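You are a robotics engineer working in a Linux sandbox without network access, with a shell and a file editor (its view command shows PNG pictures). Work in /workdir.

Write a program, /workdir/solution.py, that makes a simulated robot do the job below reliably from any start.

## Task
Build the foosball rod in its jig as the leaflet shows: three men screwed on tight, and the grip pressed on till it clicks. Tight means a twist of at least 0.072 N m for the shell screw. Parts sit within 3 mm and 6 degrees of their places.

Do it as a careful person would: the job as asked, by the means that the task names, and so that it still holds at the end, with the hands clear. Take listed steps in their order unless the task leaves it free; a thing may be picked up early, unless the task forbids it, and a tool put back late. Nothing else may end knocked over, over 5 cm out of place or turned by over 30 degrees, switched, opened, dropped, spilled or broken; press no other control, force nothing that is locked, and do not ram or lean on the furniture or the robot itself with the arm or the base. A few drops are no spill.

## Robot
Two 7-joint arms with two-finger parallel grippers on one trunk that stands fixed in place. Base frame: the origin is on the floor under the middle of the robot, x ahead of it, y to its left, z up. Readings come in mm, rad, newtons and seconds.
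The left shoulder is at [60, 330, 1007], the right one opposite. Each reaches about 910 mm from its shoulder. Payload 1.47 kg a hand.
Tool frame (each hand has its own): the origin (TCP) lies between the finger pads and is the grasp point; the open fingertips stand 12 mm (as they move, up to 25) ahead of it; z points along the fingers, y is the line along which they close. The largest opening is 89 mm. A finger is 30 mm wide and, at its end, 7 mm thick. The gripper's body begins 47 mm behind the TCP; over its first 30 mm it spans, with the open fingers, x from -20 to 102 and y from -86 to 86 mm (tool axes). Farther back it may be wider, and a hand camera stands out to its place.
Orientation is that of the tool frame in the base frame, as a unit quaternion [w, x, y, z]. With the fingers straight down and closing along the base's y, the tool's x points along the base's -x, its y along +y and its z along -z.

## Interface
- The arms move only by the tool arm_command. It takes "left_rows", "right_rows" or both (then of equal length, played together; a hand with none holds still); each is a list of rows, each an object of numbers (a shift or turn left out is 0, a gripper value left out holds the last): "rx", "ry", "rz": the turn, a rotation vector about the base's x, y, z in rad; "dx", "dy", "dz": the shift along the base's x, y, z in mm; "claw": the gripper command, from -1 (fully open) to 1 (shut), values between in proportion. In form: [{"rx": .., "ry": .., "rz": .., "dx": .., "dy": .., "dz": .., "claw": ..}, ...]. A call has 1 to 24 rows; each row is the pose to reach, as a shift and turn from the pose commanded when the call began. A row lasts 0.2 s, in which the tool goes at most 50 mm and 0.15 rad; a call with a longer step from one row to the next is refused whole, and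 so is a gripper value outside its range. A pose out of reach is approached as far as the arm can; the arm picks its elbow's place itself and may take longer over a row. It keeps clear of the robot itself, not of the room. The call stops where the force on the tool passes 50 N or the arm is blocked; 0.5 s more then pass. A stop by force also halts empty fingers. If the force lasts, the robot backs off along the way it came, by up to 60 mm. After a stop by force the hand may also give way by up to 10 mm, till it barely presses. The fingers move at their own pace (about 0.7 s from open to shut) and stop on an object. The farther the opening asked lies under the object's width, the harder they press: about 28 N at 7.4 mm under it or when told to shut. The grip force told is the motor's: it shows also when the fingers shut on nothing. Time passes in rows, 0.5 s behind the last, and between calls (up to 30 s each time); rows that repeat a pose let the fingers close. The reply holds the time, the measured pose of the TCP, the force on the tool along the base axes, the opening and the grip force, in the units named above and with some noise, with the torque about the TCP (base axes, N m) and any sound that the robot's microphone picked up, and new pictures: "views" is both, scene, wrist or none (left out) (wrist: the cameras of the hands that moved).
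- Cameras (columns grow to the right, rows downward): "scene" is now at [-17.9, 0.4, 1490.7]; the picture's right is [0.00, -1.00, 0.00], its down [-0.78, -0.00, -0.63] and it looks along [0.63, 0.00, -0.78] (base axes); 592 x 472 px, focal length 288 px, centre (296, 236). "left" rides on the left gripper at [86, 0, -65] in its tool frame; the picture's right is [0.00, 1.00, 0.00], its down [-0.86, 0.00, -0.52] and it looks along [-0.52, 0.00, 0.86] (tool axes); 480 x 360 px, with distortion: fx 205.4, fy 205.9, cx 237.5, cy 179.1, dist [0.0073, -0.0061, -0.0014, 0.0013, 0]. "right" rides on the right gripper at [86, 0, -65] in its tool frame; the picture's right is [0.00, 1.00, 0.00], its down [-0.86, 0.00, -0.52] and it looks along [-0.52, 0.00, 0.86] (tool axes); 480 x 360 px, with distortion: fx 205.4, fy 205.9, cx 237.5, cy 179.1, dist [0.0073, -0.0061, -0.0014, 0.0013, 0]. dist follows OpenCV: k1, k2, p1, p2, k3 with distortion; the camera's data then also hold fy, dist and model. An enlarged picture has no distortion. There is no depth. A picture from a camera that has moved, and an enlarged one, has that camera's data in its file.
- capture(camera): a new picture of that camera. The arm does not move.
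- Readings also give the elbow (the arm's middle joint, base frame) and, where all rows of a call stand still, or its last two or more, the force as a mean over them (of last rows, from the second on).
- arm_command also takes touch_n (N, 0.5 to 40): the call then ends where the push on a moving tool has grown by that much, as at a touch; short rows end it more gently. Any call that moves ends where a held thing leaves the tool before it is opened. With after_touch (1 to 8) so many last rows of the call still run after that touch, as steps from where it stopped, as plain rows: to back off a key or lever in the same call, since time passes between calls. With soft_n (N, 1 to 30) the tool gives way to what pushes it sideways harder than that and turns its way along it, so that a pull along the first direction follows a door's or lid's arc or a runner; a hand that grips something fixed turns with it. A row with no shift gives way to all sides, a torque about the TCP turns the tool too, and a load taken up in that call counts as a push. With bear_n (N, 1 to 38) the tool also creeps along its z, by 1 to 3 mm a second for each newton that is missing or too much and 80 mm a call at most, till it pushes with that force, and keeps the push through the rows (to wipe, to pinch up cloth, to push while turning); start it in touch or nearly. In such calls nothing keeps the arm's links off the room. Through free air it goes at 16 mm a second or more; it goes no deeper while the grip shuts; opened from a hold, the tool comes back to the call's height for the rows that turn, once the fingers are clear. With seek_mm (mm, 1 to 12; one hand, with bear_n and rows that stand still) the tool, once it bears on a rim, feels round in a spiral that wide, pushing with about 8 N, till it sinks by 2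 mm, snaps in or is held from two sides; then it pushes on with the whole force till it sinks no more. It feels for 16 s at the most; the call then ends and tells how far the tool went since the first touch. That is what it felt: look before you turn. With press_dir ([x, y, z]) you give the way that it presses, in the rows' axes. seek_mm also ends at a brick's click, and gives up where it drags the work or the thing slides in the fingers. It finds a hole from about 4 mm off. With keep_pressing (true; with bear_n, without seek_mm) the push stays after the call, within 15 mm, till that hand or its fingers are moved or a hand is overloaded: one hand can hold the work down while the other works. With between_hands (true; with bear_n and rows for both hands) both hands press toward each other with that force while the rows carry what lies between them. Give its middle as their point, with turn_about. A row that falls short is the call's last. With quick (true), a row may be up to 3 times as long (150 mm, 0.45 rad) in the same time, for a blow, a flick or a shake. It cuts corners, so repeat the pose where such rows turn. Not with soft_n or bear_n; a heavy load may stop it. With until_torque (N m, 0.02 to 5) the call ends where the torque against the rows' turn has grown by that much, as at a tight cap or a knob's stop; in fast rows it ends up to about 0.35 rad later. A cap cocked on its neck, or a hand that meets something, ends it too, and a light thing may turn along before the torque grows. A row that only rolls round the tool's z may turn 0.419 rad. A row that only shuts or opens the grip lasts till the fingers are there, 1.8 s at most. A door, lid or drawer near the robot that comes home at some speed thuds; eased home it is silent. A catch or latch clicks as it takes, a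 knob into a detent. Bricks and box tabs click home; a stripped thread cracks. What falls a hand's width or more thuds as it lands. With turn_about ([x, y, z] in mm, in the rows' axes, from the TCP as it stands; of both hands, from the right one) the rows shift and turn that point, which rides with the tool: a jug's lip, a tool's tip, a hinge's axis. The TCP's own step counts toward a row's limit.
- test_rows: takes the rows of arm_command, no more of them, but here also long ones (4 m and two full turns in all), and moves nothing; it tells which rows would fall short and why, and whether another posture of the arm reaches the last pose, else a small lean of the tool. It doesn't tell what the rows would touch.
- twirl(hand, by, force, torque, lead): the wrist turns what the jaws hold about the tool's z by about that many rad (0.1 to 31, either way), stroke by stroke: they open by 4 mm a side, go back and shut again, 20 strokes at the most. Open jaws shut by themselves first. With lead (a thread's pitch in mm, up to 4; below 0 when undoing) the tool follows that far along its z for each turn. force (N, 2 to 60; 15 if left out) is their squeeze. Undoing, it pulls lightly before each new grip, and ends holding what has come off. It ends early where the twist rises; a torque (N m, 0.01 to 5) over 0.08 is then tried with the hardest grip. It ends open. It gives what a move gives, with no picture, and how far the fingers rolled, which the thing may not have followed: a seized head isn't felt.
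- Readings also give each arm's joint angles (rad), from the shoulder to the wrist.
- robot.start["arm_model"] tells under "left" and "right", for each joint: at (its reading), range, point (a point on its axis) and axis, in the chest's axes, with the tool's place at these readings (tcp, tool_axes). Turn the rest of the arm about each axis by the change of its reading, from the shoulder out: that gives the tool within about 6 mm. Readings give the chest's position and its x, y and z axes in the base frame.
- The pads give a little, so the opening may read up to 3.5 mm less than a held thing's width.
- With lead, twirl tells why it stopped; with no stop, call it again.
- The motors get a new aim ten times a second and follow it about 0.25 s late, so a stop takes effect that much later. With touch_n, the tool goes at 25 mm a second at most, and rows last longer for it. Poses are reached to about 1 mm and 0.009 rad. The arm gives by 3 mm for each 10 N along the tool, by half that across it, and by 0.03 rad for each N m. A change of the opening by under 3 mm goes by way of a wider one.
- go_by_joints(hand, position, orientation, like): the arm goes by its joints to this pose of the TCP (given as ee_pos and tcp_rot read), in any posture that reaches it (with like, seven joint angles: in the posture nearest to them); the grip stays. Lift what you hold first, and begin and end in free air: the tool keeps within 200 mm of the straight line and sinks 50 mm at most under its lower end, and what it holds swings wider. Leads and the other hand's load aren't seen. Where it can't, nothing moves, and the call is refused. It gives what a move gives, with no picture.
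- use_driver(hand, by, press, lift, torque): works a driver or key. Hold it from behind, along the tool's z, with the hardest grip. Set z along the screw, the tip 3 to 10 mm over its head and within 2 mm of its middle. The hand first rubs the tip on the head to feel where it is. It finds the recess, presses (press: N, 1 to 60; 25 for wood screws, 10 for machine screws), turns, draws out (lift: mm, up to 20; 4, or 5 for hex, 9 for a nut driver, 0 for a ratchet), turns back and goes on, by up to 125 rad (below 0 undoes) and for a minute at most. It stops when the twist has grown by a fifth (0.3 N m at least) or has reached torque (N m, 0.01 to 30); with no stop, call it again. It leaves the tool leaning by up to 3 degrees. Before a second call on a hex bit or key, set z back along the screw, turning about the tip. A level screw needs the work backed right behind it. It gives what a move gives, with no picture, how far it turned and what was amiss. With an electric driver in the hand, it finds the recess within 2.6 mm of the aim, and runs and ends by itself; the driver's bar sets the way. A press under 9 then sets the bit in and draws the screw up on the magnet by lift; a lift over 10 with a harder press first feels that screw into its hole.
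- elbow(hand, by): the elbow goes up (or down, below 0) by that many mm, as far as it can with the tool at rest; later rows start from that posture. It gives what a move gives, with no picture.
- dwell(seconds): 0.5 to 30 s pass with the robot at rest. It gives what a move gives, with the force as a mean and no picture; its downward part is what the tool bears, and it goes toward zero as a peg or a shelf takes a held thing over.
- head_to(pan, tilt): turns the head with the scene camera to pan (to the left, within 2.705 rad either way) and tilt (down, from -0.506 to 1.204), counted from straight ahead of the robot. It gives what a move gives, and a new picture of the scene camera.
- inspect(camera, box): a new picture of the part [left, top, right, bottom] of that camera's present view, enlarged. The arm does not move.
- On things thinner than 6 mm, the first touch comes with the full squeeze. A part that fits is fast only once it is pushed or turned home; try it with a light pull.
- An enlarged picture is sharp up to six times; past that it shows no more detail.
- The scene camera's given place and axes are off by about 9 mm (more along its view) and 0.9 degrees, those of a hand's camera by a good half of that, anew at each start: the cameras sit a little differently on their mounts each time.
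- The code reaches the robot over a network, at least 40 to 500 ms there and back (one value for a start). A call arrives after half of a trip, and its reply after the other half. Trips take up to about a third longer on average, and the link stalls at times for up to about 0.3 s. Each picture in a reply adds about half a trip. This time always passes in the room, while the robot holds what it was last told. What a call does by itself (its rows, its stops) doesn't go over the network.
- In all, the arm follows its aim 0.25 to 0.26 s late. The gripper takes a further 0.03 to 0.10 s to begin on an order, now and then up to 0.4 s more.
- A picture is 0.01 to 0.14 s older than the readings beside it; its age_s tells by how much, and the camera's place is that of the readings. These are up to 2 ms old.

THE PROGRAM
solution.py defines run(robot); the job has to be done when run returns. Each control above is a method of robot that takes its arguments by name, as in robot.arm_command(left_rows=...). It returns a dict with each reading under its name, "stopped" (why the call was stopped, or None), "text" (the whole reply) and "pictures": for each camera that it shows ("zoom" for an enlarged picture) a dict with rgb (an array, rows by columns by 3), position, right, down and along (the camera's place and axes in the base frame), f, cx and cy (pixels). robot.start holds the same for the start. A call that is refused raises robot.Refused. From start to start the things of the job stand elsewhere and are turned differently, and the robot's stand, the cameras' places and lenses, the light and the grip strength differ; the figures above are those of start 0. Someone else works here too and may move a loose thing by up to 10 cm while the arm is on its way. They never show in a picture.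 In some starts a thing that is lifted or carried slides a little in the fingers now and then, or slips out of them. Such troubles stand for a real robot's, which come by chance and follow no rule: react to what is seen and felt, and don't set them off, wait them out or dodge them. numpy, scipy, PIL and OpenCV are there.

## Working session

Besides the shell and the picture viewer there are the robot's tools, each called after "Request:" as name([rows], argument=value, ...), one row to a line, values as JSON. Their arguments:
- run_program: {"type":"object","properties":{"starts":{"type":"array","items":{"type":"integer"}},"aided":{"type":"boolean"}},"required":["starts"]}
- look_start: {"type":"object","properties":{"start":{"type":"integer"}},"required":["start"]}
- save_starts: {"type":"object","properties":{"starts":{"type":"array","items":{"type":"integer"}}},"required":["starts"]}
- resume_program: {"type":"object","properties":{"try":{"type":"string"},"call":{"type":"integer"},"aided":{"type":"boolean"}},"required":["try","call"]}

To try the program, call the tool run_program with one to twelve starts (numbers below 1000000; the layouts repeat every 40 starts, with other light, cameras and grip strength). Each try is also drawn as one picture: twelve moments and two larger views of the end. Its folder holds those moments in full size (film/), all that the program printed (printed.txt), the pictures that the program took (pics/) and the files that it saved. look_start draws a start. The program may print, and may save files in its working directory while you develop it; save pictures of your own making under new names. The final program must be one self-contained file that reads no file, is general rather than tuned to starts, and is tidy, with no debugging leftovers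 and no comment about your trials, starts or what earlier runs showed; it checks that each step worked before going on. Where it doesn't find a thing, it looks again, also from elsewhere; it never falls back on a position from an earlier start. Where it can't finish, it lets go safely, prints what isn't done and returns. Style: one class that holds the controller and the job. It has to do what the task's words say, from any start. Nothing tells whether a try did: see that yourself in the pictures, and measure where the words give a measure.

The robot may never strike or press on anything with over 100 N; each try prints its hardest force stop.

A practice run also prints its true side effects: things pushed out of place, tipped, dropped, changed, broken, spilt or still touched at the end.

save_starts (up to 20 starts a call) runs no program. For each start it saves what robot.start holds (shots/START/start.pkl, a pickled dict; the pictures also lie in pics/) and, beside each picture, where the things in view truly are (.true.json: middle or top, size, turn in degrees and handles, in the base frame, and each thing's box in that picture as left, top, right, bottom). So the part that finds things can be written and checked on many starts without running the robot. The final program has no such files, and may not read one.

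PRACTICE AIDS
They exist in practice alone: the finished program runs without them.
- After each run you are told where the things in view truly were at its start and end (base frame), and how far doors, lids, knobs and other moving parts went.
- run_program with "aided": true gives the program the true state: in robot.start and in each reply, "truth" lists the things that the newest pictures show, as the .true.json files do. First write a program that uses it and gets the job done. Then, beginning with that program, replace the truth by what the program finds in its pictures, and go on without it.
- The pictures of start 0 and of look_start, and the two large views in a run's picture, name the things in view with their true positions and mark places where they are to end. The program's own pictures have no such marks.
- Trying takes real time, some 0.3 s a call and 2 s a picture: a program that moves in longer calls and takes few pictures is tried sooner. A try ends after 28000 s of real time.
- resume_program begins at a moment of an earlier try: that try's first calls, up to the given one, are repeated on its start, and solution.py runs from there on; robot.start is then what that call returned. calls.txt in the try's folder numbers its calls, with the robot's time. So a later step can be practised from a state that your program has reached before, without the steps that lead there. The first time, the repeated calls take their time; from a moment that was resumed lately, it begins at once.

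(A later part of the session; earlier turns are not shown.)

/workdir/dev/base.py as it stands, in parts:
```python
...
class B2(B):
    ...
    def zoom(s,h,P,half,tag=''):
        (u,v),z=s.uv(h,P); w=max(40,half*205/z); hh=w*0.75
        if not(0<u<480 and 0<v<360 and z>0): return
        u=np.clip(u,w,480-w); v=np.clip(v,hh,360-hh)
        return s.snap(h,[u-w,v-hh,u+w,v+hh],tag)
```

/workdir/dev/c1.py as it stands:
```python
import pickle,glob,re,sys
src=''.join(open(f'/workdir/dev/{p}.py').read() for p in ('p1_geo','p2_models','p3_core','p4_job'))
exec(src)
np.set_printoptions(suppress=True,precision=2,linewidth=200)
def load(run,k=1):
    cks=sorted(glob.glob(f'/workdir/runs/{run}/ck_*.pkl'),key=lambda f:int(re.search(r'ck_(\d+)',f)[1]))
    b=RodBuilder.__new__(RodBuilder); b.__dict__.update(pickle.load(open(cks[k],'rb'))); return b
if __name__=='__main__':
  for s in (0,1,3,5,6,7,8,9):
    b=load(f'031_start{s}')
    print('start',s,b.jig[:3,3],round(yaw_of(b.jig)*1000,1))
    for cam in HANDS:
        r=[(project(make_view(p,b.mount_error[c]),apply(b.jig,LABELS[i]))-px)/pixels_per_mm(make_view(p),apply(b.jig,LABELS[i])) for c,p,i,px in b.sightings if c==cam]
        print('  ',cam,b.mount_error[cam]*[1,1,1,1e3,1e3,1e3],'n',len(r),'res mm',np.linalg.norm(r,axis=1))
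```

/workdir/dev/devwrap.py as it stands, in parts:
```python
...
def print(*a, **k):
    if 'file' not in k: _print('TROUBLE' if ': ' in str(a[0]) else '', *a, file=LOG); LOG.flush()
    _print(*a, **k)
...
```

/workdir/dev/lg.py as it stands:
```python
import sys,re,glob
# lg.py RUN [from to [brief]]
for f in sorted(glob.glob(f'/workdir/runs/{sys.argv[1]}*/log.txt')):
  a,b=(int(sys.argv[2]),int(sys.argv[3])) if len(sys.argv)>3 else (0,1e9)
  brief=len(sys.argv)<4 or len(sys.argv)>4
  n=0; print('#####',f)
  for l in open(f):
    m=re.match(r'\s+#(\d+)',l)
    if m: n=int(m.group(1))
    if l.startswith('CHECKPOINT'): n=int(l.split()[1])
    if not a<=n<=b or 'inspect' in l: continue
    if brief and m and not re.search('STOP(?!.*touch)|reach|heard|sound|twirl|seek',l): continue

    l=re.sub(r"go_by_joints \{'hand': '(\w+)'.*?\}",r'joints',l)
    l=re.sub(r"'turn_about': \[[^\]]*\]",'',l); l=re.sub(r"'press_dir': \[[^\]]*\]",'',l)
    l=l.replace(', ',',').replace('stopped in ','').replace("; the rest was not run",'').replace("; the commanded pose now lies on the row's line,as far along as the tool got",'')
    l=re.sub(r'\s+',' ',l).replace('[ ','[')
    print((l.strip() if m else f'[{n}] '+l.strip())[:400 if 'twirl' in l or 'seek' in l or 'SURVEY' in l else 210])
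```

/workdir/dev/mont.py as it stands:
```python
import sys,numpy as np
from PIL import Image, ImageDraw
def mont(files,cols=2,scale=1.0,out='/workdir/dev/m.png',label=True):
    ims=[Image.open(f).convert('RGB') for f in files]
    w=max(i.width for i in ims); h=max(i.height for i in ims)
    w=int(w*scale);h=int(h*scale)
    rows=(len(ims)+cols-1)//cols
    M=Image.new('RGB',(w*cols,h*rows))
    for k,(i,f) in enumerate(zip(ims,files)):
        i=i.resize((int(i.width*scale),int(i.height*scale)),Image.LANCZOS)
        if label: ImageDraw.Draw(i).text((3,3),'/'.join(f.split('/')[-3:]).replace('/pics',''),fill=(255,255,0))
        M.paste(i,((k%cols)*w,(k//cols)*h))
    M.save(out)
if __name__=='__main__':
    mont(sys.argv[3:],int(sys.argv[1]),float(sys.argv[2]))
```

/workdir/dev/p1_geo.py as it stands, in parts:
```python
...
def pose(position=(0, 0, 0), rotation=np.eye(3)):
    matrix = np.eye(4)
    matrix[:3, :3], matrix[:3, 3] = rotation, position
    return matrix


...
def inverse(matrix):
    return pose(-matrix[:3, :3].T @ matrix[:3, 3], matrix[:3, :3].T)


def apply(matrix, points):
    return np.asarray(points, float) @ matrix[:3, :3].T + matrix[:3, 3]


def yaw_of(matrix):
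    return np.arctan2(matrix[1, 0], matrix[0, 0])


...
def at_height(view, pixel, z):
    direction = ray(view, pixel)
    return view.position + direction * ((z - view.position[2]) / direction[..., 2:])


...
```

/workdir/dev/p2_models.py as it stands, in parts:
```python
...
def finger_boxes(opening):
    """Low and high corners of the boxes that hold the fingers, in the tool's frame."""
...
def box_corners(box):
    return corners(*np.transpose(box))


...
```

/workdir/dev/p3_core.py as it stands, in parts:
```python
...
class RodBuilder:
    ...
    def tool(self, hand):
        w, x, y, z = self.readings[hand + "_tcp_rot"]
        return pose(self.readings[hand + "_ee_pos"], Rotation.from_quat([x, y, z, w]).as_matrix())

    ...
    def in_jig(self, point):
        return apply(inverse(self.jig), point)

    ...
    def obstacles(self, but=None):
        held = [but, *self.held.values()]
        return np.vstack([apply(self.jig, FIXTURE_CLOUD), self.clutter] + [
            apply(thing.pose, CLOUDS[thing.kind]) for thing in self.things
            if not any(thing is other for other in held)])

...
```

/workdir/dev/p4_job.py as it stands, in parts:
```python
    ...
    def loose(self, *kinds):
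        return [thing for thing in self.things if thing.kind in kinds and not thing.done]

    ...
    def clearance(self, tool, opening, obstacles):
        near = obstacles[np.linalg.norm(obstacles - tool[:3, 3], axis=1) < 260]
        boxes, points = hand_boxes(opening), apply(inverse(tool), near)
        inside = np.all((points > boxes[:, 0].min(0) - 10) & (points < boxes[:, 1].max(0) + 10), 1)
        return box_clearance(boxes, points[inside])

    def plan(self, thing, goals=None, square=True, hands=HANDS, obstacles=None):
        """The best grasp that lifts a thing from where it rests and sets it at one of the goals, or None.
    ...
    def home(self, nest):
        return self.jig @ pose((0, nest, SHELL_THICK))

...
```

Request:
run_program(starts=[10,11,12,13,14,15,16,17,18,19,20,21])

```text
start 10: the program ran to its end; ended at 1723 s after 825 calls; force stops 0; side effects: none; picture: runs/035_start10/film.png
truly, at the start (base frame, mm): foosball man back shell middle [517.0, 210.0, 749.0], turned -89.0 degrees; foosball man front shell middle [528.0, -378.0, 746.0], turned -108.0 degrees; foosball man back shell middle [526.0, 298.0, 749.0], turned -101.0 degrees; foosball man front shell middle [511.0, -603.0, 746.0], turned -88.0 degrees; foosball man back shell middle [480.0, 423.0, 749.0], turned 171.0 degrees; foosball man front shell middle [565.0, -518.0, 746.0], turned -108.0 degrees; spare foosball rod middle [764.0, -80.0, 760.0], turned -180.0 degrees; shell screw middle [703.0, 227.0, 753.0], turned 1.0 degrees; shell screw middle [443.0, 80.0, 753.0], turned 112.0 degrees; rod grip middle [693.0, -436.0, 756.0], turned -38.0 degrees; cross screwdriver middle [496.0, -160.0, 755.0], turned 88.0 degrees
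truly, at the end (base frame, mm): foosball man back shell middle [625.0, -80.0, 767.0], turned -90.0 degrees; foosball man front shell middle [625.0, -81.0, 777.0], turned -90.0 degrees; foosball man back shell middle [625.0, 110.0, 767.0], turned -90.0 degrees; foosball man front shell middle [625.0, 111.0, 777.0], turned -90.0 degrees; foosball man back shell middle [626.0, -270.0, 767.0], turned -90.0 degrees; foosball man front shell middle [626.0, -269.0, 777.0], turned -90.0 degrees; spare foosball rod middle [643.0, -80.0, 771.0], turned -180.0 degrees; shell screw middle [624.0, -80.0, 775.0], turned 37.0 degrees; rod grip middle [644.0, -525.0, 771.0], turned 173.0 degrees
the right front shell: the front shell does not slide into its place
The rod is built.

start 11: the program ran to its end; ended at 627 s after 407 calls; force stops 0; side effects: none; picture: runs/035_start11/film.png
truly, at the start (base frame, mm): foosball man back shell middle [570.0, 345.0, 749.0], turned 36.0 degrees; foosball man front shell middle [711.0, -269.0, 746.0], turned -88.0 degrees; foosball man back shell middle [765.0, 360.0, 749.0], turned 178.0 degrees; foosball man front shell middle [697.0, -492.0, 746.0], turned 67.0 degrees; foosball man back shell middle [547.0, 508.0, 749.0], turned -162.0 degrees; foosball man front shell middle [500.0, -341.0, 746.0], turned -3.0 degrees; spare foosball rod middle [814.0, 20.0, 760.0], turned 180.0 degrees; shell screw middle [492.0, -56.0, 753.0], turned 10.0 degrees; shell screw middle [565.0, 140.0, 753.0], turned -152.0 degrees; shell screw middle [491.0, -95.0, 753.0], turned -135.0 degrees; rod grip middle [642.0, -360.0, 756.0], turned -51.0 degrees; cross screwdriver middle [538.0, -62.0, 755.0], turned 85.0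 degrees
truly, at the end (base frame, mm): foosball man back shell middle [675.0, 20.0, 767.0], turned -90.0 degrees; foosball man front shell middle [675.0, -169.0, 777.0], turned -90.0 degrees; foosball man back shell middle [675.0, -170.0, 767.0], turned -90.0 degrees; foosball man front shell middle [677.0, 210.0, 777.0], turned -90.0 degrees; foosball man back shell middle [676.0, 210.0, 767.0], turned -90.0 degrees; foosball man front shell middle [675.0, 57.0, 774.0], turned -90.0 degrees; spare foosball rod middle [693.0, 20.0, 771.0], turned 180.0 degrees; shell screw middle [496.0, -60.0, 753.0], turned 9.0 degrees; shell screw middle [565.0, 140.0, 753.0], turned -152.0 degrees; rod grip middle [581.0, -342.0, 756.0], turned -21.0 degrees
the left front shell: the fingers did not get the front shell
inserting the middle screw: the man is not to be seen in his nest
inserting the middle screw: the man is not to be seen in his nest
inserting the middle screw: the man is not to be seen in his nest
Not done: inserting the middle screw; running down the middle screw; tightening the middle screw; inserting the left screw; running down the left screw; tightening the left screw; inserting the right screw; running down the right screw; tightening the right screw; putting the screwdriver back; the grip

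start 12: the program ran to its end; ended at 1311 s after 641 calls; force stops 0; side effects: none; picture: runs/035_start12/film.png
truly, at the start (base frame, mm): foosball man back shell middle [477.0, 246.0, 749.0], turned -75.0 degrees; foosball man front shell middle [518.0, -325.0, 746.0], turned -97.0 degrees; foosball man back shell middle [486.0, 333.0, 749.0], turned -93.0 degrees; foosball man front shell middle [551.0, -539.0, 746.0], turned -78.0 degrees; foosball man back shell middle [493.0, 506.0, 749.0], turned -155.0 degrees; foosball man front shell middle [465.0, -417.0, 746.0], turned -102.0 degrees; spare foosball rod middle [714.0, -30.0, 760.0], turned 180.0 degrees; shell screw middle [465.0, 156.0, 753.0], turned 27.0 degrees; shell screw middle [402.0, 335.0, 753.0], turned -47.0 degrees; shell screw middle [386.0, 160.0, 753.0], turned 85.0 degrees; rod grip middle [651.0, -371.0, 756.0], turned -24.0 degrees; cross screwdriver middle [438.0, -163.0, 755.0], turned 79.0 degrees
truly, at the end (base frame, mm): foosball man back shell middle [576.0, -220.0, 767.0], turned -90.0 degrees; foosball man front shell middle [575.0, -30.0, 777.0], turned -90.0 degrees; foosball man back shell middle [575.0, 160.0, 767.0], turned -90.0 degrees; foosball man front shell middle [575.0, 161.0, 777.0], turned -91.0 degrees; foosball man back shell middle [575.0, -31.0, 767.0], turned -90.0 degrees; foosball man front shell middle [576.0, -221.0, 777.0], turned -89.0 degrees; spare foosball rod middle [593.0, -30.0, 771.0], turned -180.0 degrees; shell screw middle [574.0, -220.0, 775.0], turned -51.0 degrees; shell screw middle [574.0, 160.0, 775.0], turned -115.0 degrees; shell screw middle [574.0, -31.0, 775.0], turned 1.0 degrees; rod grip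 middle [593.0, -475.0, 771.0], turned 1.0 degrees
The rod is built.

start 13: the program ran to its end; ended at 1515 s after 708 calls; force stops 0; side effects: none; picture: runs/035_start13/film.png
truly, at the start (base frame, mm): foosball man back shell middle [408.0, 269.0, 749.0], turned -83.0 degrees; foosball man front shell middle [442.0, -348.0, 746.0], turned 94.0 degrees; foosball man back shell middle [440.0, 356.0, 749.0], turned -95.0 degrees; foosball man front shell middle [567.0, -557.0, 746.0], turned -85.0 degrees; foosball man back shell middle [428.0, 428.0, 749.0], turned -77.0 degrees; foosball man front shell middle [425.0, -500.0, 746.0], turned 12.0 degrees; spare foosball rod middle [664.0, -30.0, 760.0], turned -180.0 degrees; shell screw middle [420.0, -37.0, 753.0], turned -55.0 degrees; shell screw middle [365.0, 116.0, 753.0], turned 163.0 degrees; shell screw middle [703.0, 132.0, 753.0], turned 113.0 degrees; rod grip middle [592.0, -370.0, 756.0], turned -36.0 degrees; cross screwdriver middle [377.0, -147.0, 755.0], turned 90.0 degrees
truly, at the end (base frame, mm): foosball man back shell middle [526.0, -220.0, 767.0], turned -90.0 degrees; foosball man front shell middle [525.0, 161.0, 777.0], turned -91.0 degrees; foosball man back shell middle [525.0, -30.0, 767.0], turned -91.0 degrees; foosball man front shell middle [526.0, -219.0, 777.0], turned -90.0 degrees; foosball man back shell middle [525.0, 160.0, 767.0], turned -91.0 degrees; foosball man front shell middle [525.0, -30.0, 777.0], turned -90.0 degrees; spare foosball rod middle [543.0, -30.0, 771.0], turned -180.0 degrees; shell screw middle [524.0, -30.0, 775.0], turned -98.0 degrees; shell screw middle [524.0, -220.0, 775.0], turned 56.0 degrees;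 shell screw middle [524.0, 160.0, 775.0], turned 34.0 degrees; rod grip middle [544.0, -475.0, 771.0], turned 7.0 degrees
tightening the middle screw: the screwdriver slipped out of the left hand
the grip: the grip slipped out of the right hand
the grip: the grip slipped out of the right hand
The rod is built.

start 14: the program ran to its end; ended at 2003 s after 839 calls; force stops 0; side effects: none; picture: runs/035_start14/film.png
truly, at the start (base frame, mm): foosball man back shell middle [589.0, 344.0, 749.0], turned 8.0 degrees; foosball man front shell middle [559.0, -262.0, 746.0], turned -96.0 degrees; foosball man back shell middle [624.0, 548.0, 749.0], turned -114.0 degrees; foosball man front shell middle [570.0, -335.0, 746.0], turned 108.0 degrees; foosball man back shell middle [566.0, 448.0, 749.0], turned -86.0 degrees; foosball man front shell middle [662.0, -472.0, 746.0], turned -52.0 degrees; spare foosball rod middle [814.0, 20.0, 760.0], turned 180.0 degrees; shell screw middle [517.0, 35.0, 753.0], turned 103.0 degrees; shell screw middle [510.0, 273.0, 753.0], turned 12.0 degrees; shell screw middle [511.0, 179.0, 753.0], turned 100.0 degrees; rod grip middle [755.0, -379.0, 756.0], turned -24.0 degrees; cross screwdriver middle [556.0, -68.0, 755.0], turned 90.0 degrees
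truly, at the end (base frame, mm): foosball man back shell middle [675.0, -171.0, 767.0], turned -90.0 degrees; foosball man front shell middle [675.0, -171.0, 777.0], turned -90.0 degrees; foosball man back shell middle [675.0, 20.0, 767.0], turned -91.0 degrees; foosball man front shell middle [675.0, 211.0, 777.0], turned -90.0 degrees; foosball man back shell middle [675.0, 210.0, 767.0], turned -90.0 degrees; foosball man front shell middle [675.0, 20.0, 777.0], turned -91.0 degrees; spare foosball rod middle [693.0, 20.0, 771.0], turned 180.0 degrees; shell screw middle [674.0, 20.0, 775.0], turned 69.0 degrees; shell screw middle [674.0, 210.0, 775.0], turned -40.0 degrees; shell screw middle [674.0, -171.0, 775.0], turned 56.0 degrees; rod grip middle [693.0, -425.0, 771.0], turned 3.0 degrees
tightening the left screw: the screwdriver has shifted in the fingers
tightening the left screw: the screw does not get tight
The rod is built.

start 15: the program ran to its end; ended at 400 s after 274 calls; force stops 0; side effects: none; picture: runs/035_start15/film.png
truly, at the start (base frame, mm): foosball man back shell middle [589.0, 222.0, 749.0], turned -94.0 degrees; foosball man front shell middle [612.0, -368.0, 746.0], turned -97.0 degrees; foosball man back shell middle [575.0, 291.0, 749.0], turned -83.0 degrees; foosball man front shell middle [544.0, -449.0, 746.0], turned 90.0 degrees; foosball man back shell middle [567.0, 400.0, 749.0], turned 24.0 degrees; foosball man front shell middle [569.0, -537.0, 746.0], turned 131.0 degrees; spare foosball rod middle [814.0, -80.0, 760.0], turned 180.0 degrees; shell screw middle [515.0, 107.0, 753.0], turned 34.0 degrees; shell screw middle [501.0, 424.0, 753.0], turned 172.0 degrees; shell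 screw middle [512.0, -100.0, 753.0], turned 86.0 degrees; rod grip middle [669.0, -505.0, 756.0], turned -22.0 degrees; cross screwdriver middle [558.0, -172.0, 755.0], turned 86.0 degrees
truly, at the end (base frame, mm): foosball man back shell middle [676.0, 110.0, 767.0], turned -90.0 degrees; foosball man front shell middle [612.0, -368.0, 746.0], turned -97.0 degrees; foosball man back shell middle [675.0, -270.0, 767.0], turned -90.0 degrees; foosball man front shell middle [544.0, -449.0, 746.0], turned 90.0 degrees; foosball man back shell middle [675.0, -80.0, 767.0], turned -90.0 degrees; foosball man front shell middle [676.0, -269.0, 777.0], turned -90.0 degrees; spare foosball rod middle [693.0, -80.0, 771.0], turned 180.0 degrees; shell screw middle [515.0, 107.0, 753.0], turned 34.0 degrees; shell screw middle [501.0, 424.0, 753.0], turned 172.0 degrees; shell screw middle [512.0, -100.0, 753.0], turned 86.0 degrees; rod grip middle [598.0, -620.0, 756.0], turned -21.0 degrees
the middle back shell: the back shell is not where it was
the right front shell: the fingers landed on something at the front shell
the middle front shell: the fingers landed on something at the front shell
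the middle front shell: the fingers landed on something at the front shell
the middle front shell: the fingers landed on something at the front shell
Not done: the middle front shell; the left front shell; inserting the middle screw; running down the middle screw; tightening the middle screw; inserting the left screw; running down the left screw; tightening the left screw; inserting the right screw; running down the right screw; tightening the right screw; putting the screwdriver back; the grip

start 16: the program ran to its end; ended at 1544 s after 776 calls; force stops 0; side effects: none; picture: runs/035_start16/film.png
truly, at the start (base frame, mm): foosball man back shell middle [472.0, 228.0, 749.0], turned -74.0 degrees; foosball man front shell middle [475.0, -383.0, 746.0], turned -77.0 degrees; foosball man back shell middle [491.0, 427.0, 749.0], turned 97.0 degrees; foosball man front shell middle [448.0, -523.0, 746.0], turned -148.0 degrees; foosball man back shell middle [478.0, 303.0, 749.0], turned -89.0 degrees; foosball man front shell middle [622.0, -563.0, 746.0], turned -160.0 degrees; spare foosball rod middle [714.0, -80.0, 760.0], turned 180.0 degrees; shell screw middle [424.0, -47.0, 753.0], turned 161.0 degrees; shell screw middle [447.0, 131.0, 753.0], turned -123.0 degrees; shell screw middle [409.0, 5.0, 753.0], turned 90.0 degrees; rod grip middle [614.0, -421.0, 756.0], turned -26.0 degrees; cross screwdriver middle [421.0, -231.0, 755.0], turned 87.0 degrees
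truly, at the end (base frame, mm): foosball man back shell middle [575.0, -80.0, 767.0], turned -90.0 degrees; foosball man front shell middle [575.0, -270.0, 777.0], turned -90.0 degrees; foosball man back shell middle [576.0, -270.0, 767.0], turned -90.0 degrees; foosball man front shell middle [575.0, -81.0, 777.0], turned -90.0 degrees; foosball man back shell middle [575.0, 110.0, 767.0], turned -90.0 degrees; foosball man front shell middle [575.0, 111.0, 777.0], turned -90.0 degrees; spare foosball rod middle [593.0, -80.0, 771.0], turned -180.0 degrees; shell screw middle [574.0, -80.0, 775.0], turned -81.0 degrees; shell screw middle [574.0, -270.0, 775.0], turned 106.0 degrees; shell screw middle [574.0, 110.0, 775.0], turned 18.0 degrees; rod grip middle [594.0, -525.0, 771.0], turned 1.0 degrees
the left front shell: the front shell is not where it was
tightening the right screw: the screw does not get tight
The rod is built.

start 17: the program ran to its end; ended at 1600 s after 787 calls; force stops 0; side effects: none; picture: runs/035_start17/film.png
truly, at the start (base frame, mm): foosball man back shell middle [476.0, 292.0, 749.0], turned 120.0 degrees; foosball man front shell middle [518.0, -305.0, 746.0], turned -93.0 degrees; foosball man back shell middle [484.0, 392.0, 749.0], turned -106.0 degrees; foosball man front shell middle [572.0, -433.0, 746.0], turned 150.0 degrees; foosball man back shell middle [450.0, 517.0, 749.0], turned -60.0 degrees; foosball man front shell middle [429.0, -464.0, 746.0], turned -170.0 degrees; spare foosball rod middle [714.0, 20.0, 760.0], turned 180.0 degrees; shell screw middle [419.0, 187.0, 753.0], turned -169.0 degrees; shell screw middle [675.0, 168.0, 753.0], turned 114.0 degrees; shell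 screw middle [679.0, -72.0, 753.0], turned 115.0 degrees; rod grip middle [784.0, -352.0, 756.0], turned -5.0 degrees; cross screwdriver middle [445.0, -28.0, 755.0], turned 99.0 degrees
truly, at the end (base frame, mm): foosball man back shell middle [575.0, -170.0, 767.0], turned -90.0 degrees; foosball man front shell middle [575.0, -170.0, 777.0], turned -90.0 degrees; foosball man back shell middle [575.0, 20.0, 767.0], turned -90.0 degrees; foosball man front shell middle [575.0, 210.0, 777.0], turned -90.0 degrees; foosball man back shell middle [575.0, 210.0, 767.0], turned -90.0 degrees; foosball man front shell middle [575.0, 20.0, 777.0], turned -90.0 degrees; spare foosball rod middle [592.0, 20.0, 771.0], turned 180.0 degrees; shell screw middle [573.0, -170.0, 775.0], turned 118.0 degrees; shell screw middle [574.0, 210.0, 775.0], turned -62.0 degrees; shell screw middle [574.0, 20.0, 775.0], turned 71.0 degrees; rod grip middle [592.0, -425.0, 771.0], turned 180.0 degrees
the left back shell: the fingers did not get the back shell
The rod is built.

start 18: the program ran to its end; ended at 1738 s after 786 calls; force stops 0; side effects: none; picture: runs/035_start18/film.png
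truly, at the start (base frame, mm): foosball man back shell middle [539.0, 262.0, 749.0], turned 124.0 degrees; foosball man front shell middle [583.0, -274.0, 746.0], turned -87.0 degrees; foosball man back shell middle [570.0, 426.0, 749.0], turned -70.0 degrees; foosball man front shell middle [559.0, -371.0, 746.0], turned -175.0 degrees; foosball man back shell middle [617.0, 544.0, 749.0], turned 168.0 degrees; foosball man front shell middle [694.0, -431.0, 746.0], turned -106.0 degrees; spare foosball rod middle [814.0, 20.0, 760.0], turned -180.0 degrees; shell screw middle [576.0, 13.0, 753.0], turned -142.0 degrees; shell screw middle [497.0, 74.0, 753.0], turned 65.0 degrees; rod grip middle [729.0, -308.0, 756.0], turned -3.0 degrees; cross screwdriver middle [526.0, -130.0, 755.0], turned 86.0 degrees
truly, at the end (base frame, mm): foosball man back shell middle [676.0, -170.0, 767.0], turned -90.0 degrees; foosball man front shell middle [675.0, 21.0, 777.0], turned -91.0 degrees; foosball man back shell middle [675.0, 210.0, 767.0], turned -91.0 degrees; foosball man front shell middle [676.0, -170.0, 777.0], turned -90.0 degrees; foosball man back shell middle [676.0, 20.0, 767.0], turned -90.0 degrees; foosball man front shell middle [675.0, 210.0, 777.0], turned -90.0 degrees; spare foosball rod middle [693.0, 20.0, 771.0], turned -180.0 degrees; shell screw middle [674.0, 210.0, 775.0], turned 164.0 degrees; shell screw middle [674.0, 20.0, 775.0], turned 21.0 degrees; rod grip middle [694.0, -425.0, 771.0], turned 179.0 degrees
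tightening the left screw: the screw does not get tight
The rod is built.

start 19: the program ran to its end; ended at 1698 s after 690 calls; force stops 0; side effects: none; picture: runs/035_start19/film.png
truly, at the start (base frame, mm): foosball man back shell middle [587.0, 332.0, 749.0], turned -109.0 degrees; foosball man front shell middle [615.0, -266.0, 746.0], turned -71.0 degrees; foosball man back shell middle [762.0, 382.0, 749.0], turned -177.0 degrees; foosball man front shell middle [574.0, -357.0, 746.0], turned -74.0 degrees; foosball man back shell middle [570.0, 472.0, 749.0], turned 36.0 degrees; foosball man front shell middle [565.0, -462.0, 746.0], turned 98.0 degrees; spare foosball rod middle [814.0, 20.0, 760.0], turned 180.0 degrees; shell screw middle [750.0, 471.0, 753.0], turned -86.0 degrees; shell screw middle [520.0, 274.0, 753.0], turned -21.0 degrees; shell screw middle [584.0, 110.0, 753.0], turned -128.0 degrees; rod grip middle [735.0, -384.0, 756.0], turned -37.0 degrees; cross screwdriver middle [517.0, -87.0, 755.0], turned 89.0 degrees
truly, at the end (base frame, mm): foosball man back shell middle [675.0, 210.0, 767.0], turned -91.0 degrees; foosball man front shell middle [676.0, -169.0, 777.0], turned -90.0 degrees; foosball man back shell middle [676.0, -170.0, 767.0], turned -90.0 degrees; foosball man front shell middle [676.0, 21.0, 777.0], turned -91.0 degrees; foosball man back shell middle [675.0, 20.0, 767.0], turned -90.0 degrees; foosball man front shell middle [675.0, 210.0, 777.0], turned -90.0 degrees; spare foosball rod middle [693.0, 20.0, 771.0], turned -180.0 degrees; shell screw middle [674.0, 20.0, 775.0], turned -79.0 degrees; shell screw middle [674.0, -170.0, 775.0], turned 153.0 degrees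; rod grip middle [694.0, -425.0, 771.0], turned 180.0 degrees
the middle front shell: the fingers did not get the front shell
The rod is built.

start 20: the program ran to its end; ended at 1041 s after 536 calls; force stops 0; side effects: none; picture: runs/035_start20/film.png
truly, at the start (base frame, mm): foosball man back shell middle [470.0, 253.0, 749.0], turned 109.0 degrees; foosball man front shell middle [514.0, -342.0, 746.0], turned -83.0 degrees; foosball man back shell middle [480.0, 332.0, 749.0], turned -92.0 degrees; foosball man front shell middle [516.0, -405.0, 746.0], turned -85.0 degrees; foosball man back shell middle [504.0, 463.0, 749.0], turned 139.0 degrees; foosball man front shell middle [533.0, -526.0, 746.0], turned -115.0 degrees; spare foosball rod middle [714.0, -30.0, 760.0], turned -180.0 degrees; shell screw middle [437.0, 373.0, 753.0], turned -123.0 degrees; shell screw middle [391.0, -203.0, 753.0], turned 55.0 degrees; shell screw middle [760.0, 221.0, 753.0], turned -5.0 degrees; rod grip middle [653.0, -404.0, 756.0], turned -15.0 degrees; cross screwdriver middle [441.0, -97.0, 755.0], turned 87.0 degrees
truly, at the end (base frame, mm): foosball man back shell middle [575.0, -220.0, 767.0], turned -90.0 degrees; foosball man front shell middle [575.0, -29.0, 777.0], turned -91.0 degrees; foosball man back shell middle [575.0, 160.0, 767.0], turned -90.0 degrees; foosball man front shell middle [575.0, 160.0, 777.0], turned -90.0 degrees; foosball man back shell middle [575.0, -30.0, 767.0], turned -90.0 degrees; foosball man front shell middle [575.0, -220.0, 777.0], turned -90.0 degrees; spare foosball rod middle [592.0, -30.0, 771.0], turned 180.0 degrees; shell screw middle [574.0, 160.0, 775.0], turned 157.0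 degrees; shell screw middle [574.0, -30.0, 775.0], turned 46.0 degrees; shell screw middle [723.0, 216.0, 746.0], turned -102.0 degrees; rod grip middle [653.0, -404.0, 756.0], turned -15.0 degrees
tightening the left screw: the screwdriver slipped out of the left hand
inserting the right screw: the screw slipped out of the left hand
inserting the right screw: the screw cannot be gripped where it lies
inserting the right screw: the screw cannot be gripped where it lies
Not done: inserting the right screw; running down the right screw; tightening the right screw; putting the screwdriver back; the grip

start 21: the program ran to its end; ended at 1698 s after 670 calls; force stops 0; side effects: none; picture: runs/035_start21/film.png
truly, at the start (base frame, mm): foosball man back shell middle [492.0, 119.0, 749.0], turned -137.0 degrees; foosball man front shell middle [550.0, -436.0, 746.0], turned -97.0 degrees; foosball man back shell middle [536.0, 258.0, 749.0], turned -81.0 degrees; foosball man front shell middle [619.0, -529.0, 746.0], turned 117.0 degrees; foosball man back shell middle [549.0, 420.0, 749.0], turned 132.0 degrees; foosball man front shell middle [631.0, -652.0, 746.0], turned 16.0 degrees; spare foosball rod middle [764.0, -130.0, 760.0], turned 180.0 degrees; shell screw middle [457.0, -168.0, 753.0], turned 68.0 degrees; shell screw middle [458.0, -260.0, 753.0], turned 17.0 degrees; shell screw middle [453.0, 0.0, 753.0], turned -75.0 degrees; rod grip middle [816.0, -374.0, 756.0], turned -27.0 degrees; cross screwdriver middle [511.0, -217.0, 755.0], turned 89.0 degrees
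truly, at the end (base frame, mm): foosball man back shell middle [625.0, -131.0, 767.0], turned -90.0 degrees; foosball man front shell middle [626.0, -320.0, 777.0], turned -90.0 degrees; foosball man back shell middle [625.0, 60.0, 767.0], turned -90.0 degrees; foosball man front shell middle [625.0, -130.0, 777.0], turned -90.0 degrees; foosball man back shell middle [626.0, -320.0, 767.0], turned -90.0 degrees; foosball man front shell middle [625.0, 61.0, 777.0], turned -90.0 degrees; spare foosball rod middle [643.0, -130.0, 771.0], turned -180.0 degrees; shell screw middle [624.0, 60.0, 775.0], turned 56.0 degrees; shell screw middle [624.0, -131.0, 775.0], turned -17.0 degrees; shell screw middle [624.0, -320.0, 775.0], turned -129.0 degrees; rod grip middle [644.0, -575.0, 771.0], turned -180.0 degrees
The rod is built.
```

```bash
cd /workdir; python3 dev/lg.py 035_start11 | sed -n '/== the middle front/,$p' | cut -c1-260 | head -60
```

```text
[239] CHECKPOINT 239 == the middle front shell (real 275 s)
[239] PICK front right 0.7 at [-193. -356. -13.] to [0. 0. 12.]
[243] FIT front 1.00 moved [-0.11 -0.62 -0.18] [0 0 -5] in jig [-191.7 -343.5 -18.2]
[251] FIT front 0.99 moved [0.74 -0.93 -0.31] [2 -3 0] in jig [1.9 -65.5 40.1]
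[259] SLID short 0.25 [0.8 0.49 12.65]
[262] FIT front 0.95 moved [0.35 0.48 -0.09] [-3 2 -4] in jig [0.4 0.5 12.3]
[265] HEIGHT 0.81
[265] CHECKPOINT 265 == the left front shell (real 302 s)
[265] PICK front right 1.8 at [-0. -511. -13.] to [-58. -112. 0.]
[269] FIT front 1.00 moved [-0.53 -0.58 -0.22] [0 -1 5] in jig [-11.3 -505.1 -18.2]
[276] TROUBLE the left front shell: the fingers did not get the front shell
[281] SURVEY [('driver',-161,-120,0.78),('grip',-112,-361,1.0),('front',77,-535,0.95),('screw',-201,-77,0.71),('screw',-202,-115,0.69),('screw',-127,120,0.62)] 7529
[281] PICK front right 2.0 at [77. -535. -13.] to [-170. 270. -18.]
[284] FIT front 1.00 moved [-0.39 -1.03 0.04] [-1 0 3] in jig [65.9 -528.6 -18. ]
[298] PICK front left 0.3 at [-170. 283. -13.] to [0. 190. 12.]
[303] FIT front 1.00 moved [1.17 1.27 0.19] [0 0 2] in jig [-168.7 268.8 -17.8]
[312] FIT front 0.96 moved [-1.93 -0.1 -0.41] [-1 13 1] in jig [-0.7 125.9 42.9]
[324] SLID short 1.47 [0.14 190.65 13.87]
[327] FIT front 0.94 moved [0.1 0.33 0.49] [2 -2 1] in jig [0.1 190.3 12.9]
[330] HEIGHT 0.82
[330] CHECKPOINT 330 == inserting the middle screw (real 372 s)
[330] PICK screw left 0.1 at [-201. -77. -1.] to [-19. 0. 17.]
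[334] FIT screw 0.84 moved [-0.03 0.59 -0.59] [0 0 0] in jig [-200.1 -76.4 -18. ]
[347] FIT shank 0.74 moved [-0.14 -0.34 0.17] [0 -2 -1] in jig [-18.7 -0.9 33.1]
[348] FIT front 0.31 moved [0.04 0.49 -0. ] [0 0 2] in jig [0. 0.5 13.1]
[348] TROUBLE inserting the middle screw: the man is not to be seen in his nest
[359] SURVEY [('driver',-159,-120,0.81),('grip',-112,-361,1.0),('screw',25,36,0.76),('screw',-200,-79,0.7),('screw',-202,-115,0.69),('screw',-127,120,0.62)] 7529
[359] PICK screw left 0.1 at [-200. -79. -1.] to [-19. 0. 17.]
[362] FIT screw 0.87 moved [-0.05 0.4 -0.35] [0 0 0] in jig [-200. -78.3 -18. ]
[373] FIT shank 0.98 moved [0.04 0.51 -0.37] [0 -15 -12] in jig [-19.2 0.1 33.3]
[374] FIT front 0.30 moved [0.15 0.71 -0. ] [0 0 2] in jig [0.2 0.7 13.1]
[374] TROUBLE inserting the middle screw: the man is not to be seen in his nest
[385] SURVEY [('driver',-161,-120,0.78),('grip',-112,-361,1.0),('screw',25,36,0.77),('screw',-202,-115,0.69),('screw',-199,-79,0.68),('screw',-127,120,0.64)] 7529
[385] PICK screw left 0.1 at [-199. -79. -1.] to [-19. 0. 17.]
[388] FIT screw 0.79 moved [-0.04 0.25 -0.59] [0 0 0] in jig [-198.1 -78.9 -18. ]
[398] FIT shank 0.90 moved [0.03 -0.24 0.73] [0 10 14] in jig [-19.6 0.7 31.9]
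[399] FIT front 0.31 moved [0.2 0.7 -0. ] [0 0 1] in jig [0.2 0.7 13.1]
[399] TROUBLE inserting the middle screw: the man is not to be seen in his nest
[407] TROUBLE Not done: inserting the middle screw; running down the middle screw; tightening the middle screw; inserting the left screw; running down the left screw; tightening the left screw; inserting the ri
```

```bash
cd /workdir; python3 dev/lg.py 035_start15 | sed -n '/== the right front/,$p' | cut -c1-330 | head -40
```

```text
[207] CHECKPOINT 207 == the right front shell (real 240 s)
[207] PICK front right 0.4 at [-77. -288. -13.] to [-0. -190. 12.]
[213] FIT front 0.98 moved [0.93 -0.34 0.08] [0 0 -7] in jig [-63.2 -290.2 -17.9]
[216] TROUBLE the right front shell: the fingers landed on something at the front shell
[221] SURVEY [('driver',-141,-130,0.75),('grip',-96,-537,1.0),('front',-128,-459,0.94),('front',-153,-369,0.91),('front',-77,-288,0.87),('screw',-177,186,0.8),('screw',-191,505,0.7),('screw',-181,-21,0.62)] 7529
[221] PICK front right 2.6 at [-128. -459. -13.] to [-0. -190. 12.]
[224] FIT front 1.00 moved [0.42 0.78 0.39] [0 0 -4] in jig [-137.4 -468.3 -17.6]
[232] FIT front 0.97 moved [-0.22 0.02 0.23] [-1 5 5] in jig [0.1 -125.4 40.8]
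[236] SLID short 1.53 [0.59 -189.67 13.93]
[239] FIT front 0.93 moved [-0.03 0.56 0.59] [-2 -3 -3] in jig [-0. -189.4 13. ]
[242] HEIGHT 0.93
[242] CHECKPOINT 242 == the middle front shell (real 274 s)
[242] PICK front right 3.4 at [-77. -288. -13.] to [-0. 0. 12.]
[246] FIT front 0.99 moved [0.96 -0.16 -0.04] [1 0 -6] in jig [-63.2 -290.1 -18. ]
[250] TROUBLE the middle front shell: the fingers landed on something at the front shell
[255] SURVEY [('driver',-141,-130,0.74),('grip',-96,-537,1.0),('front',-153,-369,0.9),('front',-77,-288,0.86),('screw',-177,186,0.8),('screw',-191,505,0.67),('screw',-181,-21,0.62)] 7529
[255] PICK front right 6.3 at [-77. -288. -13.] to [-0. 0. 12.]
[258] FIT front 0.98 moved [0.76 -0.37 0.18] [1 0 -7] in jig [-63.4 -290.2 -17.8]
[261] TROUBLE the middle front shell: the fingers landed on something at the front shell
[266] SURVEY [('driver',-141,-130,0.75),('grip',-96,-537,1.0),('front',-153,-369,0.9),('front',-77,-288,0.88),('screw',-177,186,0.8),('screw',-191,505,0.67),('screw',-181,-21,0.61)] 7529
[266] PICK front right 8.8 at [-77. -288. -13.] to [-0. 0. 12.]
[269] FIT front 0.97 moved [1.02 -0.36 -0.08] [0 0 -6] in jig [-63.2 -290.3 -18.1]
[272] TROUBLE the middle front shell: the fingers landed on something at the front shell
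[274] TROUBLE Not done: the middle front shell; the left front shell; inserting the middle screw; running down the middle screw; tightening the middle screw; inserting the left screw; running down the left scre
```

```bash
cd /workdir; python3 dev/lg.py 035_start11 265 330 | cut -c1-200 | grep -v "^\[2[0-9]*\] SURV" | head -70; python3 dev/lg.py 035_start15 207 217 | cut -c1-200; python3 dev/mont.py 3 1 runs/035_start11/fit_0262.jpg runs/035_start11/fit_0348.jpg runs/035_start15/fit_0213.jpg
```

```text
##### /workdir/runs/035_start11/log.txt
#265 t410 rx3 [691.3,19.0,839.9] F[0.1,0.1,0.4] T[-0.01,-0.04,0.0] w0.0 g22.4
[265] HEIGHT 0.81
[265] CHECKPOINT 265 == the left front shell (real 302 s)
[265] PICK front right 1.8 at [-0. -511. -13.] to [-58. -112. 0.]
#266 t413 rx2 [686.7,15.5,869.7] F[-0.4,-0.2,-0.6] T[0.03,0.03,0.0] w0.0 g22.6
#267 t414 joints rx0 [682.7,-488.6,869.3] F[-0.5,-0.4,0.0] T[0.0,-0.01,-0.02] w0.0 g22.8
#268 t416 rx4 [685.1,-488.1,815.9] F[-0.4,0.1,-0.4] T[-0.01,-0.04,0.02] w45.6 g0.0
[269] FIT front 1.00 moved [-0.53 -0.58 -0.22] [0 -1 5] in jig [-11.3 -505.1 -18.2]
#270 t418 rx2 [684.6,-486.1,782.6] F[-0.1,0.5,-0.3] T[-0.03,0.02,0.01] w45.6 g0.0
#271 t419 rx2 [685.5,-488.4,782.9] F[1.3,0.8,0.7] T[-0.03,-0.02,-0.01] w45.6 g0.1
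#272 t420 {'touch_n': 4} rx4 [685.2,-488.9,768.3] F[0.6,-0.5,0.8] T[0.0,0.01,0.01] w45.6 g0.1
#273 t422 rx2 [685.4,-489.1,766.2] F[-0.4,0.0,-0.5] T[-0.03,-0.01,0.05] w45.6 g0.1
#274 t423 rx2 [684.9,-488.0,766.2] F[-0.4,-0.4,0.2] T[0.01,0.03,0.0] w45.6 g0.1
#275 t424 rx2 [684.8,-488.0,766.0] F[0.4,-0.3,0.7] T[-0.03,-0.02,-0.02] w45.6 g0.0
#276 t425 rx1 [684.8,-488.0,766.1] F[-0.6,0.5,0.3] T[0.02,-0.01,0.05] w0.0 g22.5
[276] TROUBLE the left front shell: the fingers did not get the front shell
#277 t427 rx4 [683.5,-488.0,863.0] F[0.2,-0.3,0.0] T[-0.03,-0.03,0.02] w0.0 g22.4
#278 t429 joints rx0 [299.0,-560.1,1059.7] F[-0.2,-0.1,0.3] T[-0.02,-0.03,0.01] w0.0 g23.2
[281] PICK front right 2.0 at [77. -535. -13.] to [-170. 270. -18.]
#282 t436 joints rx0 [753.1,-508.6,868.1] F[-0.8,0.6,-0.1] T[-0.01,0.01,0.01] w0.0 g23.1
#283 t437 rx3 [753.8,-510.2,821.3] F[0.3,0.4,-0.5] T[0.01,0.0,0.02] w46.4 g0.1
[284] FIT front 1.00 moved [-0.39 -1.03 0.04] [-1 0 3] in jig [65.9 -528.6 -18. ]
#285 t439 rx2 [754.4,-507.4,786.3] F[0.5,0.2,-0.1] T[0.04,0.04,-0.03] w46.4 g0.0
#286 t440 rx2 [752.9,-508.4,786.9] F[-0.9,0.1,-1.0] T[-0.03,-0.01,-0.02] w46.4 g0.1
#287 t441 rx2 [754.0,-507.3,786.8] F[-0.3,-0.9,-0.3] T[-0.05,-0.03,0.0] w46.4 g0.1
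#288 t443 {'touch_n': 4} rx4 [753.9,-508.9,772.8] F[0.0,0.0,-0.7] T[-0.03,0.01,0.01] w46.4 g0.1
#289 t444 rx2 [754.0,-507.9,771.8] F[0.4,1.0,0.5] T[-0.02,0.0,0.01] w46.4 g0.1
#290 t445 rx2 [753.8,-507.7,769.6] F[-0.3,-0.1,-0.2] T[0.0,0.01,0.0] w46.4 g0.0
#291 t446 rx1 [753.8,-507.8,769.7] F[0.0,0.1,0.3] T[-0.04,0.02,0.01] w32.2 g28.3
#292 t448 rx3 [754.8,-508.0,794.7] F[-0.1,0.1,0.1] T[-0.03,0.01,0.01] w32.2 g28.5
#293 t449 rx1 [755.3,-507.6,823.7] F[0.3,-0.3,-0.5] T[0.0,0.04,0.03] w32.2 g27.5
#294 t454 rx22 [521.2,284.8,823.6] F[-0.2,-0.7,-0.4] T[0.02,-0.01,-0.01] w32.2 g28.6 q[0.46,1.16,0.77,1.04,-0.52,0.79,-0.54]
#295 t456 rx4 [524.4,285.1,783.8] F[0.5,-0.4,0.0] T[-0.01,0.03,0.0] w32.2 g28.2
#296 t458 {'touch_n': 2.5} rx7 [524.9,285.0,769.8] F[1.0,1.7,0.5] T[-0.01,0.04,-0.01] w32.2 g28.1 q[0.49,1.26,0.74,0.99,-0.52,0.74,-0.57] STOP:row 7 (right hand): touch
#297 t459 rx1 [524.9,284.9,769.7] F[0.7,-0.4,0.3] T[0.01,0.0,-0.01] w40.4 g0.2
#298 t461 rx5 [525.0,285.6,814.3] F[1.0,0.4,-0.3] T[-0.01,0.01,-0.01] w40.4 g0.1
[298] PICK front left 0.3 at [-170. 283. -13.] to [0. 190. 12.]
#299 t462 rx2 [522.6,281.6,866.0] F[-0.3,-0.3,-0.4] T[-0.02,0.01,-0.01] w40.4 g0.0
#300 t465 joints rx0 [299.3,-559.8,1060.7] F[0.4,1.2,0.9] T[-0.01,-0.02,0.03] w40.4 g0.0
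#301 t469 joints lx0 [524.2,315.4,859.8] F[0.0,0.0,0.3] T[0.01,0.01,0.0] w26.1 g0.1
#302 t470 lx3 [522.6,315.2,814.1] F[-0.4,0.5,0.4] T[-0.01,0.01,-0.07] w46.5 g0.2
[303] FIT front 1.00 moved [1.17 1.27 0.19] [0 0 2] in jig [-168.7 268.8 -17.8]
#304 t472 lx2 [525.4,316.1,784.6] F[0.6,0.0,-0.6] T[0.0,0.02,0.0] w46.5 g0.1
#305 t473 lx2 [523.9,313.8,784.7] F[0.1,-0.1,0.0] T[0.01,-0.02,0.0] w46.5 g0.0
#306 t474 {'touch_n': 4} lx4 [525.2,313.8,768.5] F[-0.4,0.7,0.3] T[0.01,0.01,-0.02] w46.5 g0.1
#307 t476 lx2 [524.4,313.8,766.2] F[0.0,-0.7,0.0] T[0.01,-0.02,0.0] w46.5 g0.0
#308 t477 lx1 [524.4,314.6,766.3] F[0.4,0.1,-0.4] T[-0.01,0.03,0.02] w32.1 g27.7
#309 t478 lx3 [524.3,314.5,791.8] F[-0.4,-0.4,-0.1] T[0.01,-0.04,-0.04] w32.1 g28.0
#310 t479 lx1 [523.4,313.5,820.4] F[0.0,-0.2,0.3] T[-0.01,-0.01,0.0] w32.1 g28.5
#311 t483 lx14 [667.7,145.2,827.1] F[-0.3,-0.1,-0.7] T[-0.01,0.04,0.0] w32.1 g28.3 q[0.38,0.7,-0.11,1.45,0.08,0.99,0.25]
[312] FIT front 0.96 moved [-1.93 -0.1 -0.41] [-1 13 1] in jig [-0.7 125.9 42.9]
#313 t485 lx2 [667.8,207.5,826.3] F[1.6,-0.3,-0.1] T[0.02,-0.05,-0.03] w32.1 g27.7
#314 t486 lx3 [669.7,211.3,804.6] F[0.6,-0.5,-0.2] T[0.02,0.0,0.06] w32.1 g28.3
#315 t487 lx2 [668.8,210.2,804.9] F[-0.4,0.0,-0.1] T[0.03,0.04,-0.02] w32.1 g27.9
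#316 t488 lx2 [668.8,209.1,804.2] F[-0.6,-0.8,0.2] T[-0.01,0.03,0.01] w32.1 g28.4
#317 t490 lx2 [667.8,208.5,804.2] F[0.1,-0.3,-0.5] T[0.0,0.0,0.02] w32.1 g27.8
#318 t491 lx2 [667.7,209.6,805.1] F[1.3,1.2,-0.9] T[0.02,-0.02,0.01] w32.1 g27.8
#319 t492 lx2 [668.9,208.5,804.9] F[0.8,1.0,0.5] T[-0.02,0.0,-0.03] w32.1 g27.6
#320 t493 lx2 [668.9,208.6,805.0] F[-0.5,-1.2,-0.1] T[0.03,-0.02,0.0] w32.1 g27.7
#321 t494 lx2 [667.0,210.0,804.8] F[-0.4,-0.9,0.5] T[0.01,0.0,-0.03] w32.1 g28.4
#322 t495 lx2 [667.1,208.7,804.8] F[0.4,0.2,0.2] T[0.06,0.0,-0.05] w32.1 g28.1
#323 t497 lx2 [668.0,209.8,804.5] F[0.0,0.5,0.4] T[-0.02,0.02,-0.03] w32.1 g27.8
#324 t499 {'touch_n': 3} lx8 [668.4,209.8,797.8] F[0.4,0.5,1.5] T[0.0,0.09,0.0] w32.1 g27.5 q[0.29,0.69,-0.12,1.57,0.09,0.87,0.14] STOP:row 8 (left hand): touch
[324] SLID short 1.47 [0.14 190.65 13.87]
#325 t500 lx1 [668.2,209.7,796.7] F[1.2,0.0,0.3] T[0.0,0.04,0.0] w40.3 g0.0
#326 t502 lx5 [667.8,209.5,841.6] F[-0.1,0.4,-0.1] T[0.0,0.02,0.01] w40.3 g0.0
[327] FIT front 0.94 moved [0.1 0.33 0.49] [2 -2 1] in jig [0.1 190.3 12.9]
#328 t504 lx4 [690.1,208.6,822.9] F[0.1,-0.2,0.2] T[-0.02,0.0,-0.01] w0.0 g23.3
#329 t507 {'touch_n': 10} lx13 [692.6,208.5,808.5] F[-0.3,0.4,0.4] T[0.03,0.02,-0.02] w0.0 g22.5 q[0.27,0.76,-0.11,1.42,0.09,0.96,0.14] STOP:row 13 (left hand): touch
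##### /workdir/runs/035_start15/log.txt
[207] FIT bumper 0.88 moved [-1.43 -0.34 0.94] [0 0 -1] in jig [0.3 -0. 13.3]
[207] CHECKPOINT 207 == the right front shell (real 240 s)
[207] PICK front right 0.4 at [-77. -288. -13.] to [-0. -190. 12.]
#208 t310 lx2 [692.3,259.7,873.6] F[-0.1,0.1,0.5] T[-0.02,0.04,0.02] w26.3 g0.0
#209 t312 joints lx0 [299.3,560.2,1060.2] F[0.7,0.0,0.2] T[0.0,0.04,0.0] w26.3 g0.0
#210 t313 rx1 [691.3,-410.3,865.5] F[-0.3,-0.2,0.9] T[0.01,0.03,0.01] w26.2 g0.0
#211 t315 joints rx0 [601.6,-366.2,864.8] F[-0.4,0.5,1.2] T[-0.04,-0.01,-0.01] w26.2 g0.0
#212 t317 rx3 [603.5,-366.9,814.7] F[0.7,0.1,-0.9] T[0.03,0.01,-0.01] w46.4 g0.0
[213] FIT front 0.98 moved [0.93 -0.34 0.08] [0 0 -7] in jig [-63.2 -290.2 -17.9]
#214 t318 rx2 [602.9,-366.5,783.9] F[0.4,-0.9,0.0] T[0.0,0.02,0.0] w46.4 g0.2
#215 t320 {'touch_n': 4} rx4 [603.1,-366.7,773.3] F[-0.8,1.8,0.3] T[0.03,-0.01,0.01] w46.4 g0.4 STOP:row 4 (right hand): touch
#216 t321 rx4 [603.2,-366.8,803.8] F[-0.1,0.9,0.5] T[-0.01,0.02,-0.01] w46.4 g0.0
[216] TROUBLE the right front shell: the fingers landed on something at the front shell
#217 t322 rx3 [602.9,-366.8,863.9] F[0.3,0.0,0.1] T[0.0,-0.01,0.0] w46.4 g0.1
```

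View /workdir/dev/m.png

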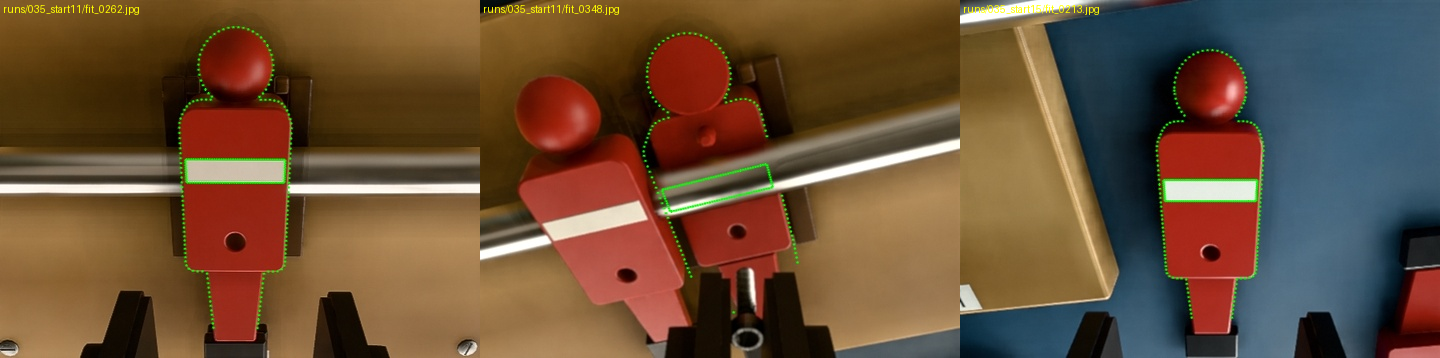

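```bash
cd /workdir/dev; cat > o4.py <<'E'
from c1 import *
view,kind,guess,place,jig=pickle.load(open('/workdir/runs/035_start15/fit_0213.pkl','rb'))
for px in ((148,296),(58,28),(0,312)):
    print(px,apply(inverse(jig),at_height(view,np.array(px,float),jig[2,3])))
for px in ((159,272),(70,24)):
    print('low',px,apply(inverse(jig),at_height(view,np.array(px,float),jig[2,3]-18)))
print(yaw_of(place), apply(inverse(jig),place[:3,3]))
b=load('035_start15',6); 
t=[t for t in b.loose('front') if abs(b.in_jig(t.pose[:3,3])[1]+290)<5][0]
t.pose=place
p=b.plan(t,[(0,b.home(-190))]); tool=t.pose@p.grasp
print(p.opening,b.in_jig(tool[:3,3]),b.clearance(tool,p.opening,b.obstacles(t)))
for bx in finger_boxes(p.opening): print(b.in_jig(apply(tool,box_corners(bx))).min(0),b.in_jig(apply(tool,box_corners(bx))).max(0))
E
python3 o4.py; ls ../runs/035_start11/film | head -30; python3 - <<'E'
import json,glob
for f in sorted(glob.glob('/workdir/runs/035_start11/pics/*zoom.json')):
    p=json.load(open(f))
    if p['position'][2]>1300: print(f[-13:],end=' ')
E
```

```text
(148, 296) [ -92.04 -249.93    0.  ]
(58, 28) [  -7.78 -250.03    0.  ]
(0, 312) [ -92.59 -194.26    0.  ]
low (159, 272) [ -94.25 -249.51  -18.  ]
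low (70, 24) [  -7.15 -245.89  -18.  ]
-0.12699915312302595 [ -63.19 -290.22  -17.92]
46.0 [ -88.98 -286.96    8.37] 5.153307527643113
[-100.98 -266.03  -15.17] [ -70.33 -255.32   22.83]
[-107.63 -318.61  -15.17] [ -76.99 -307.9    22.83]
[ -95.02 -265.27   -7.17] [ -75.53 -250.12   22.83]
[-102.43 -323.81   -7.17] [ -82.94 -308.65   22.83]
[ -98.   -265.65   18.83] [ -71.17 -238.83   59.83]
[-106.79 -335.1    18.83] [ -79.97 -308.27   59.83]
00_0s.png
01_23s.png
02_61s.png
03_85s.png
04_109s.png
05_154s.png
06_191s.png
07_272s.png
08_337s.png
09_416s.png
10_570s.png
11_627s.png
005_zoom.json 006_zoom.json 007_zoom.json 065_zoom.json 066_zoom.json 067_zoom.json 320_zoom.json 321_zoom.json 322_zoom.json 403_zoom.json 404_zoom.json 405_zoom.json 430_zoom.json 431_zoom.json 432_zoom.json 
```

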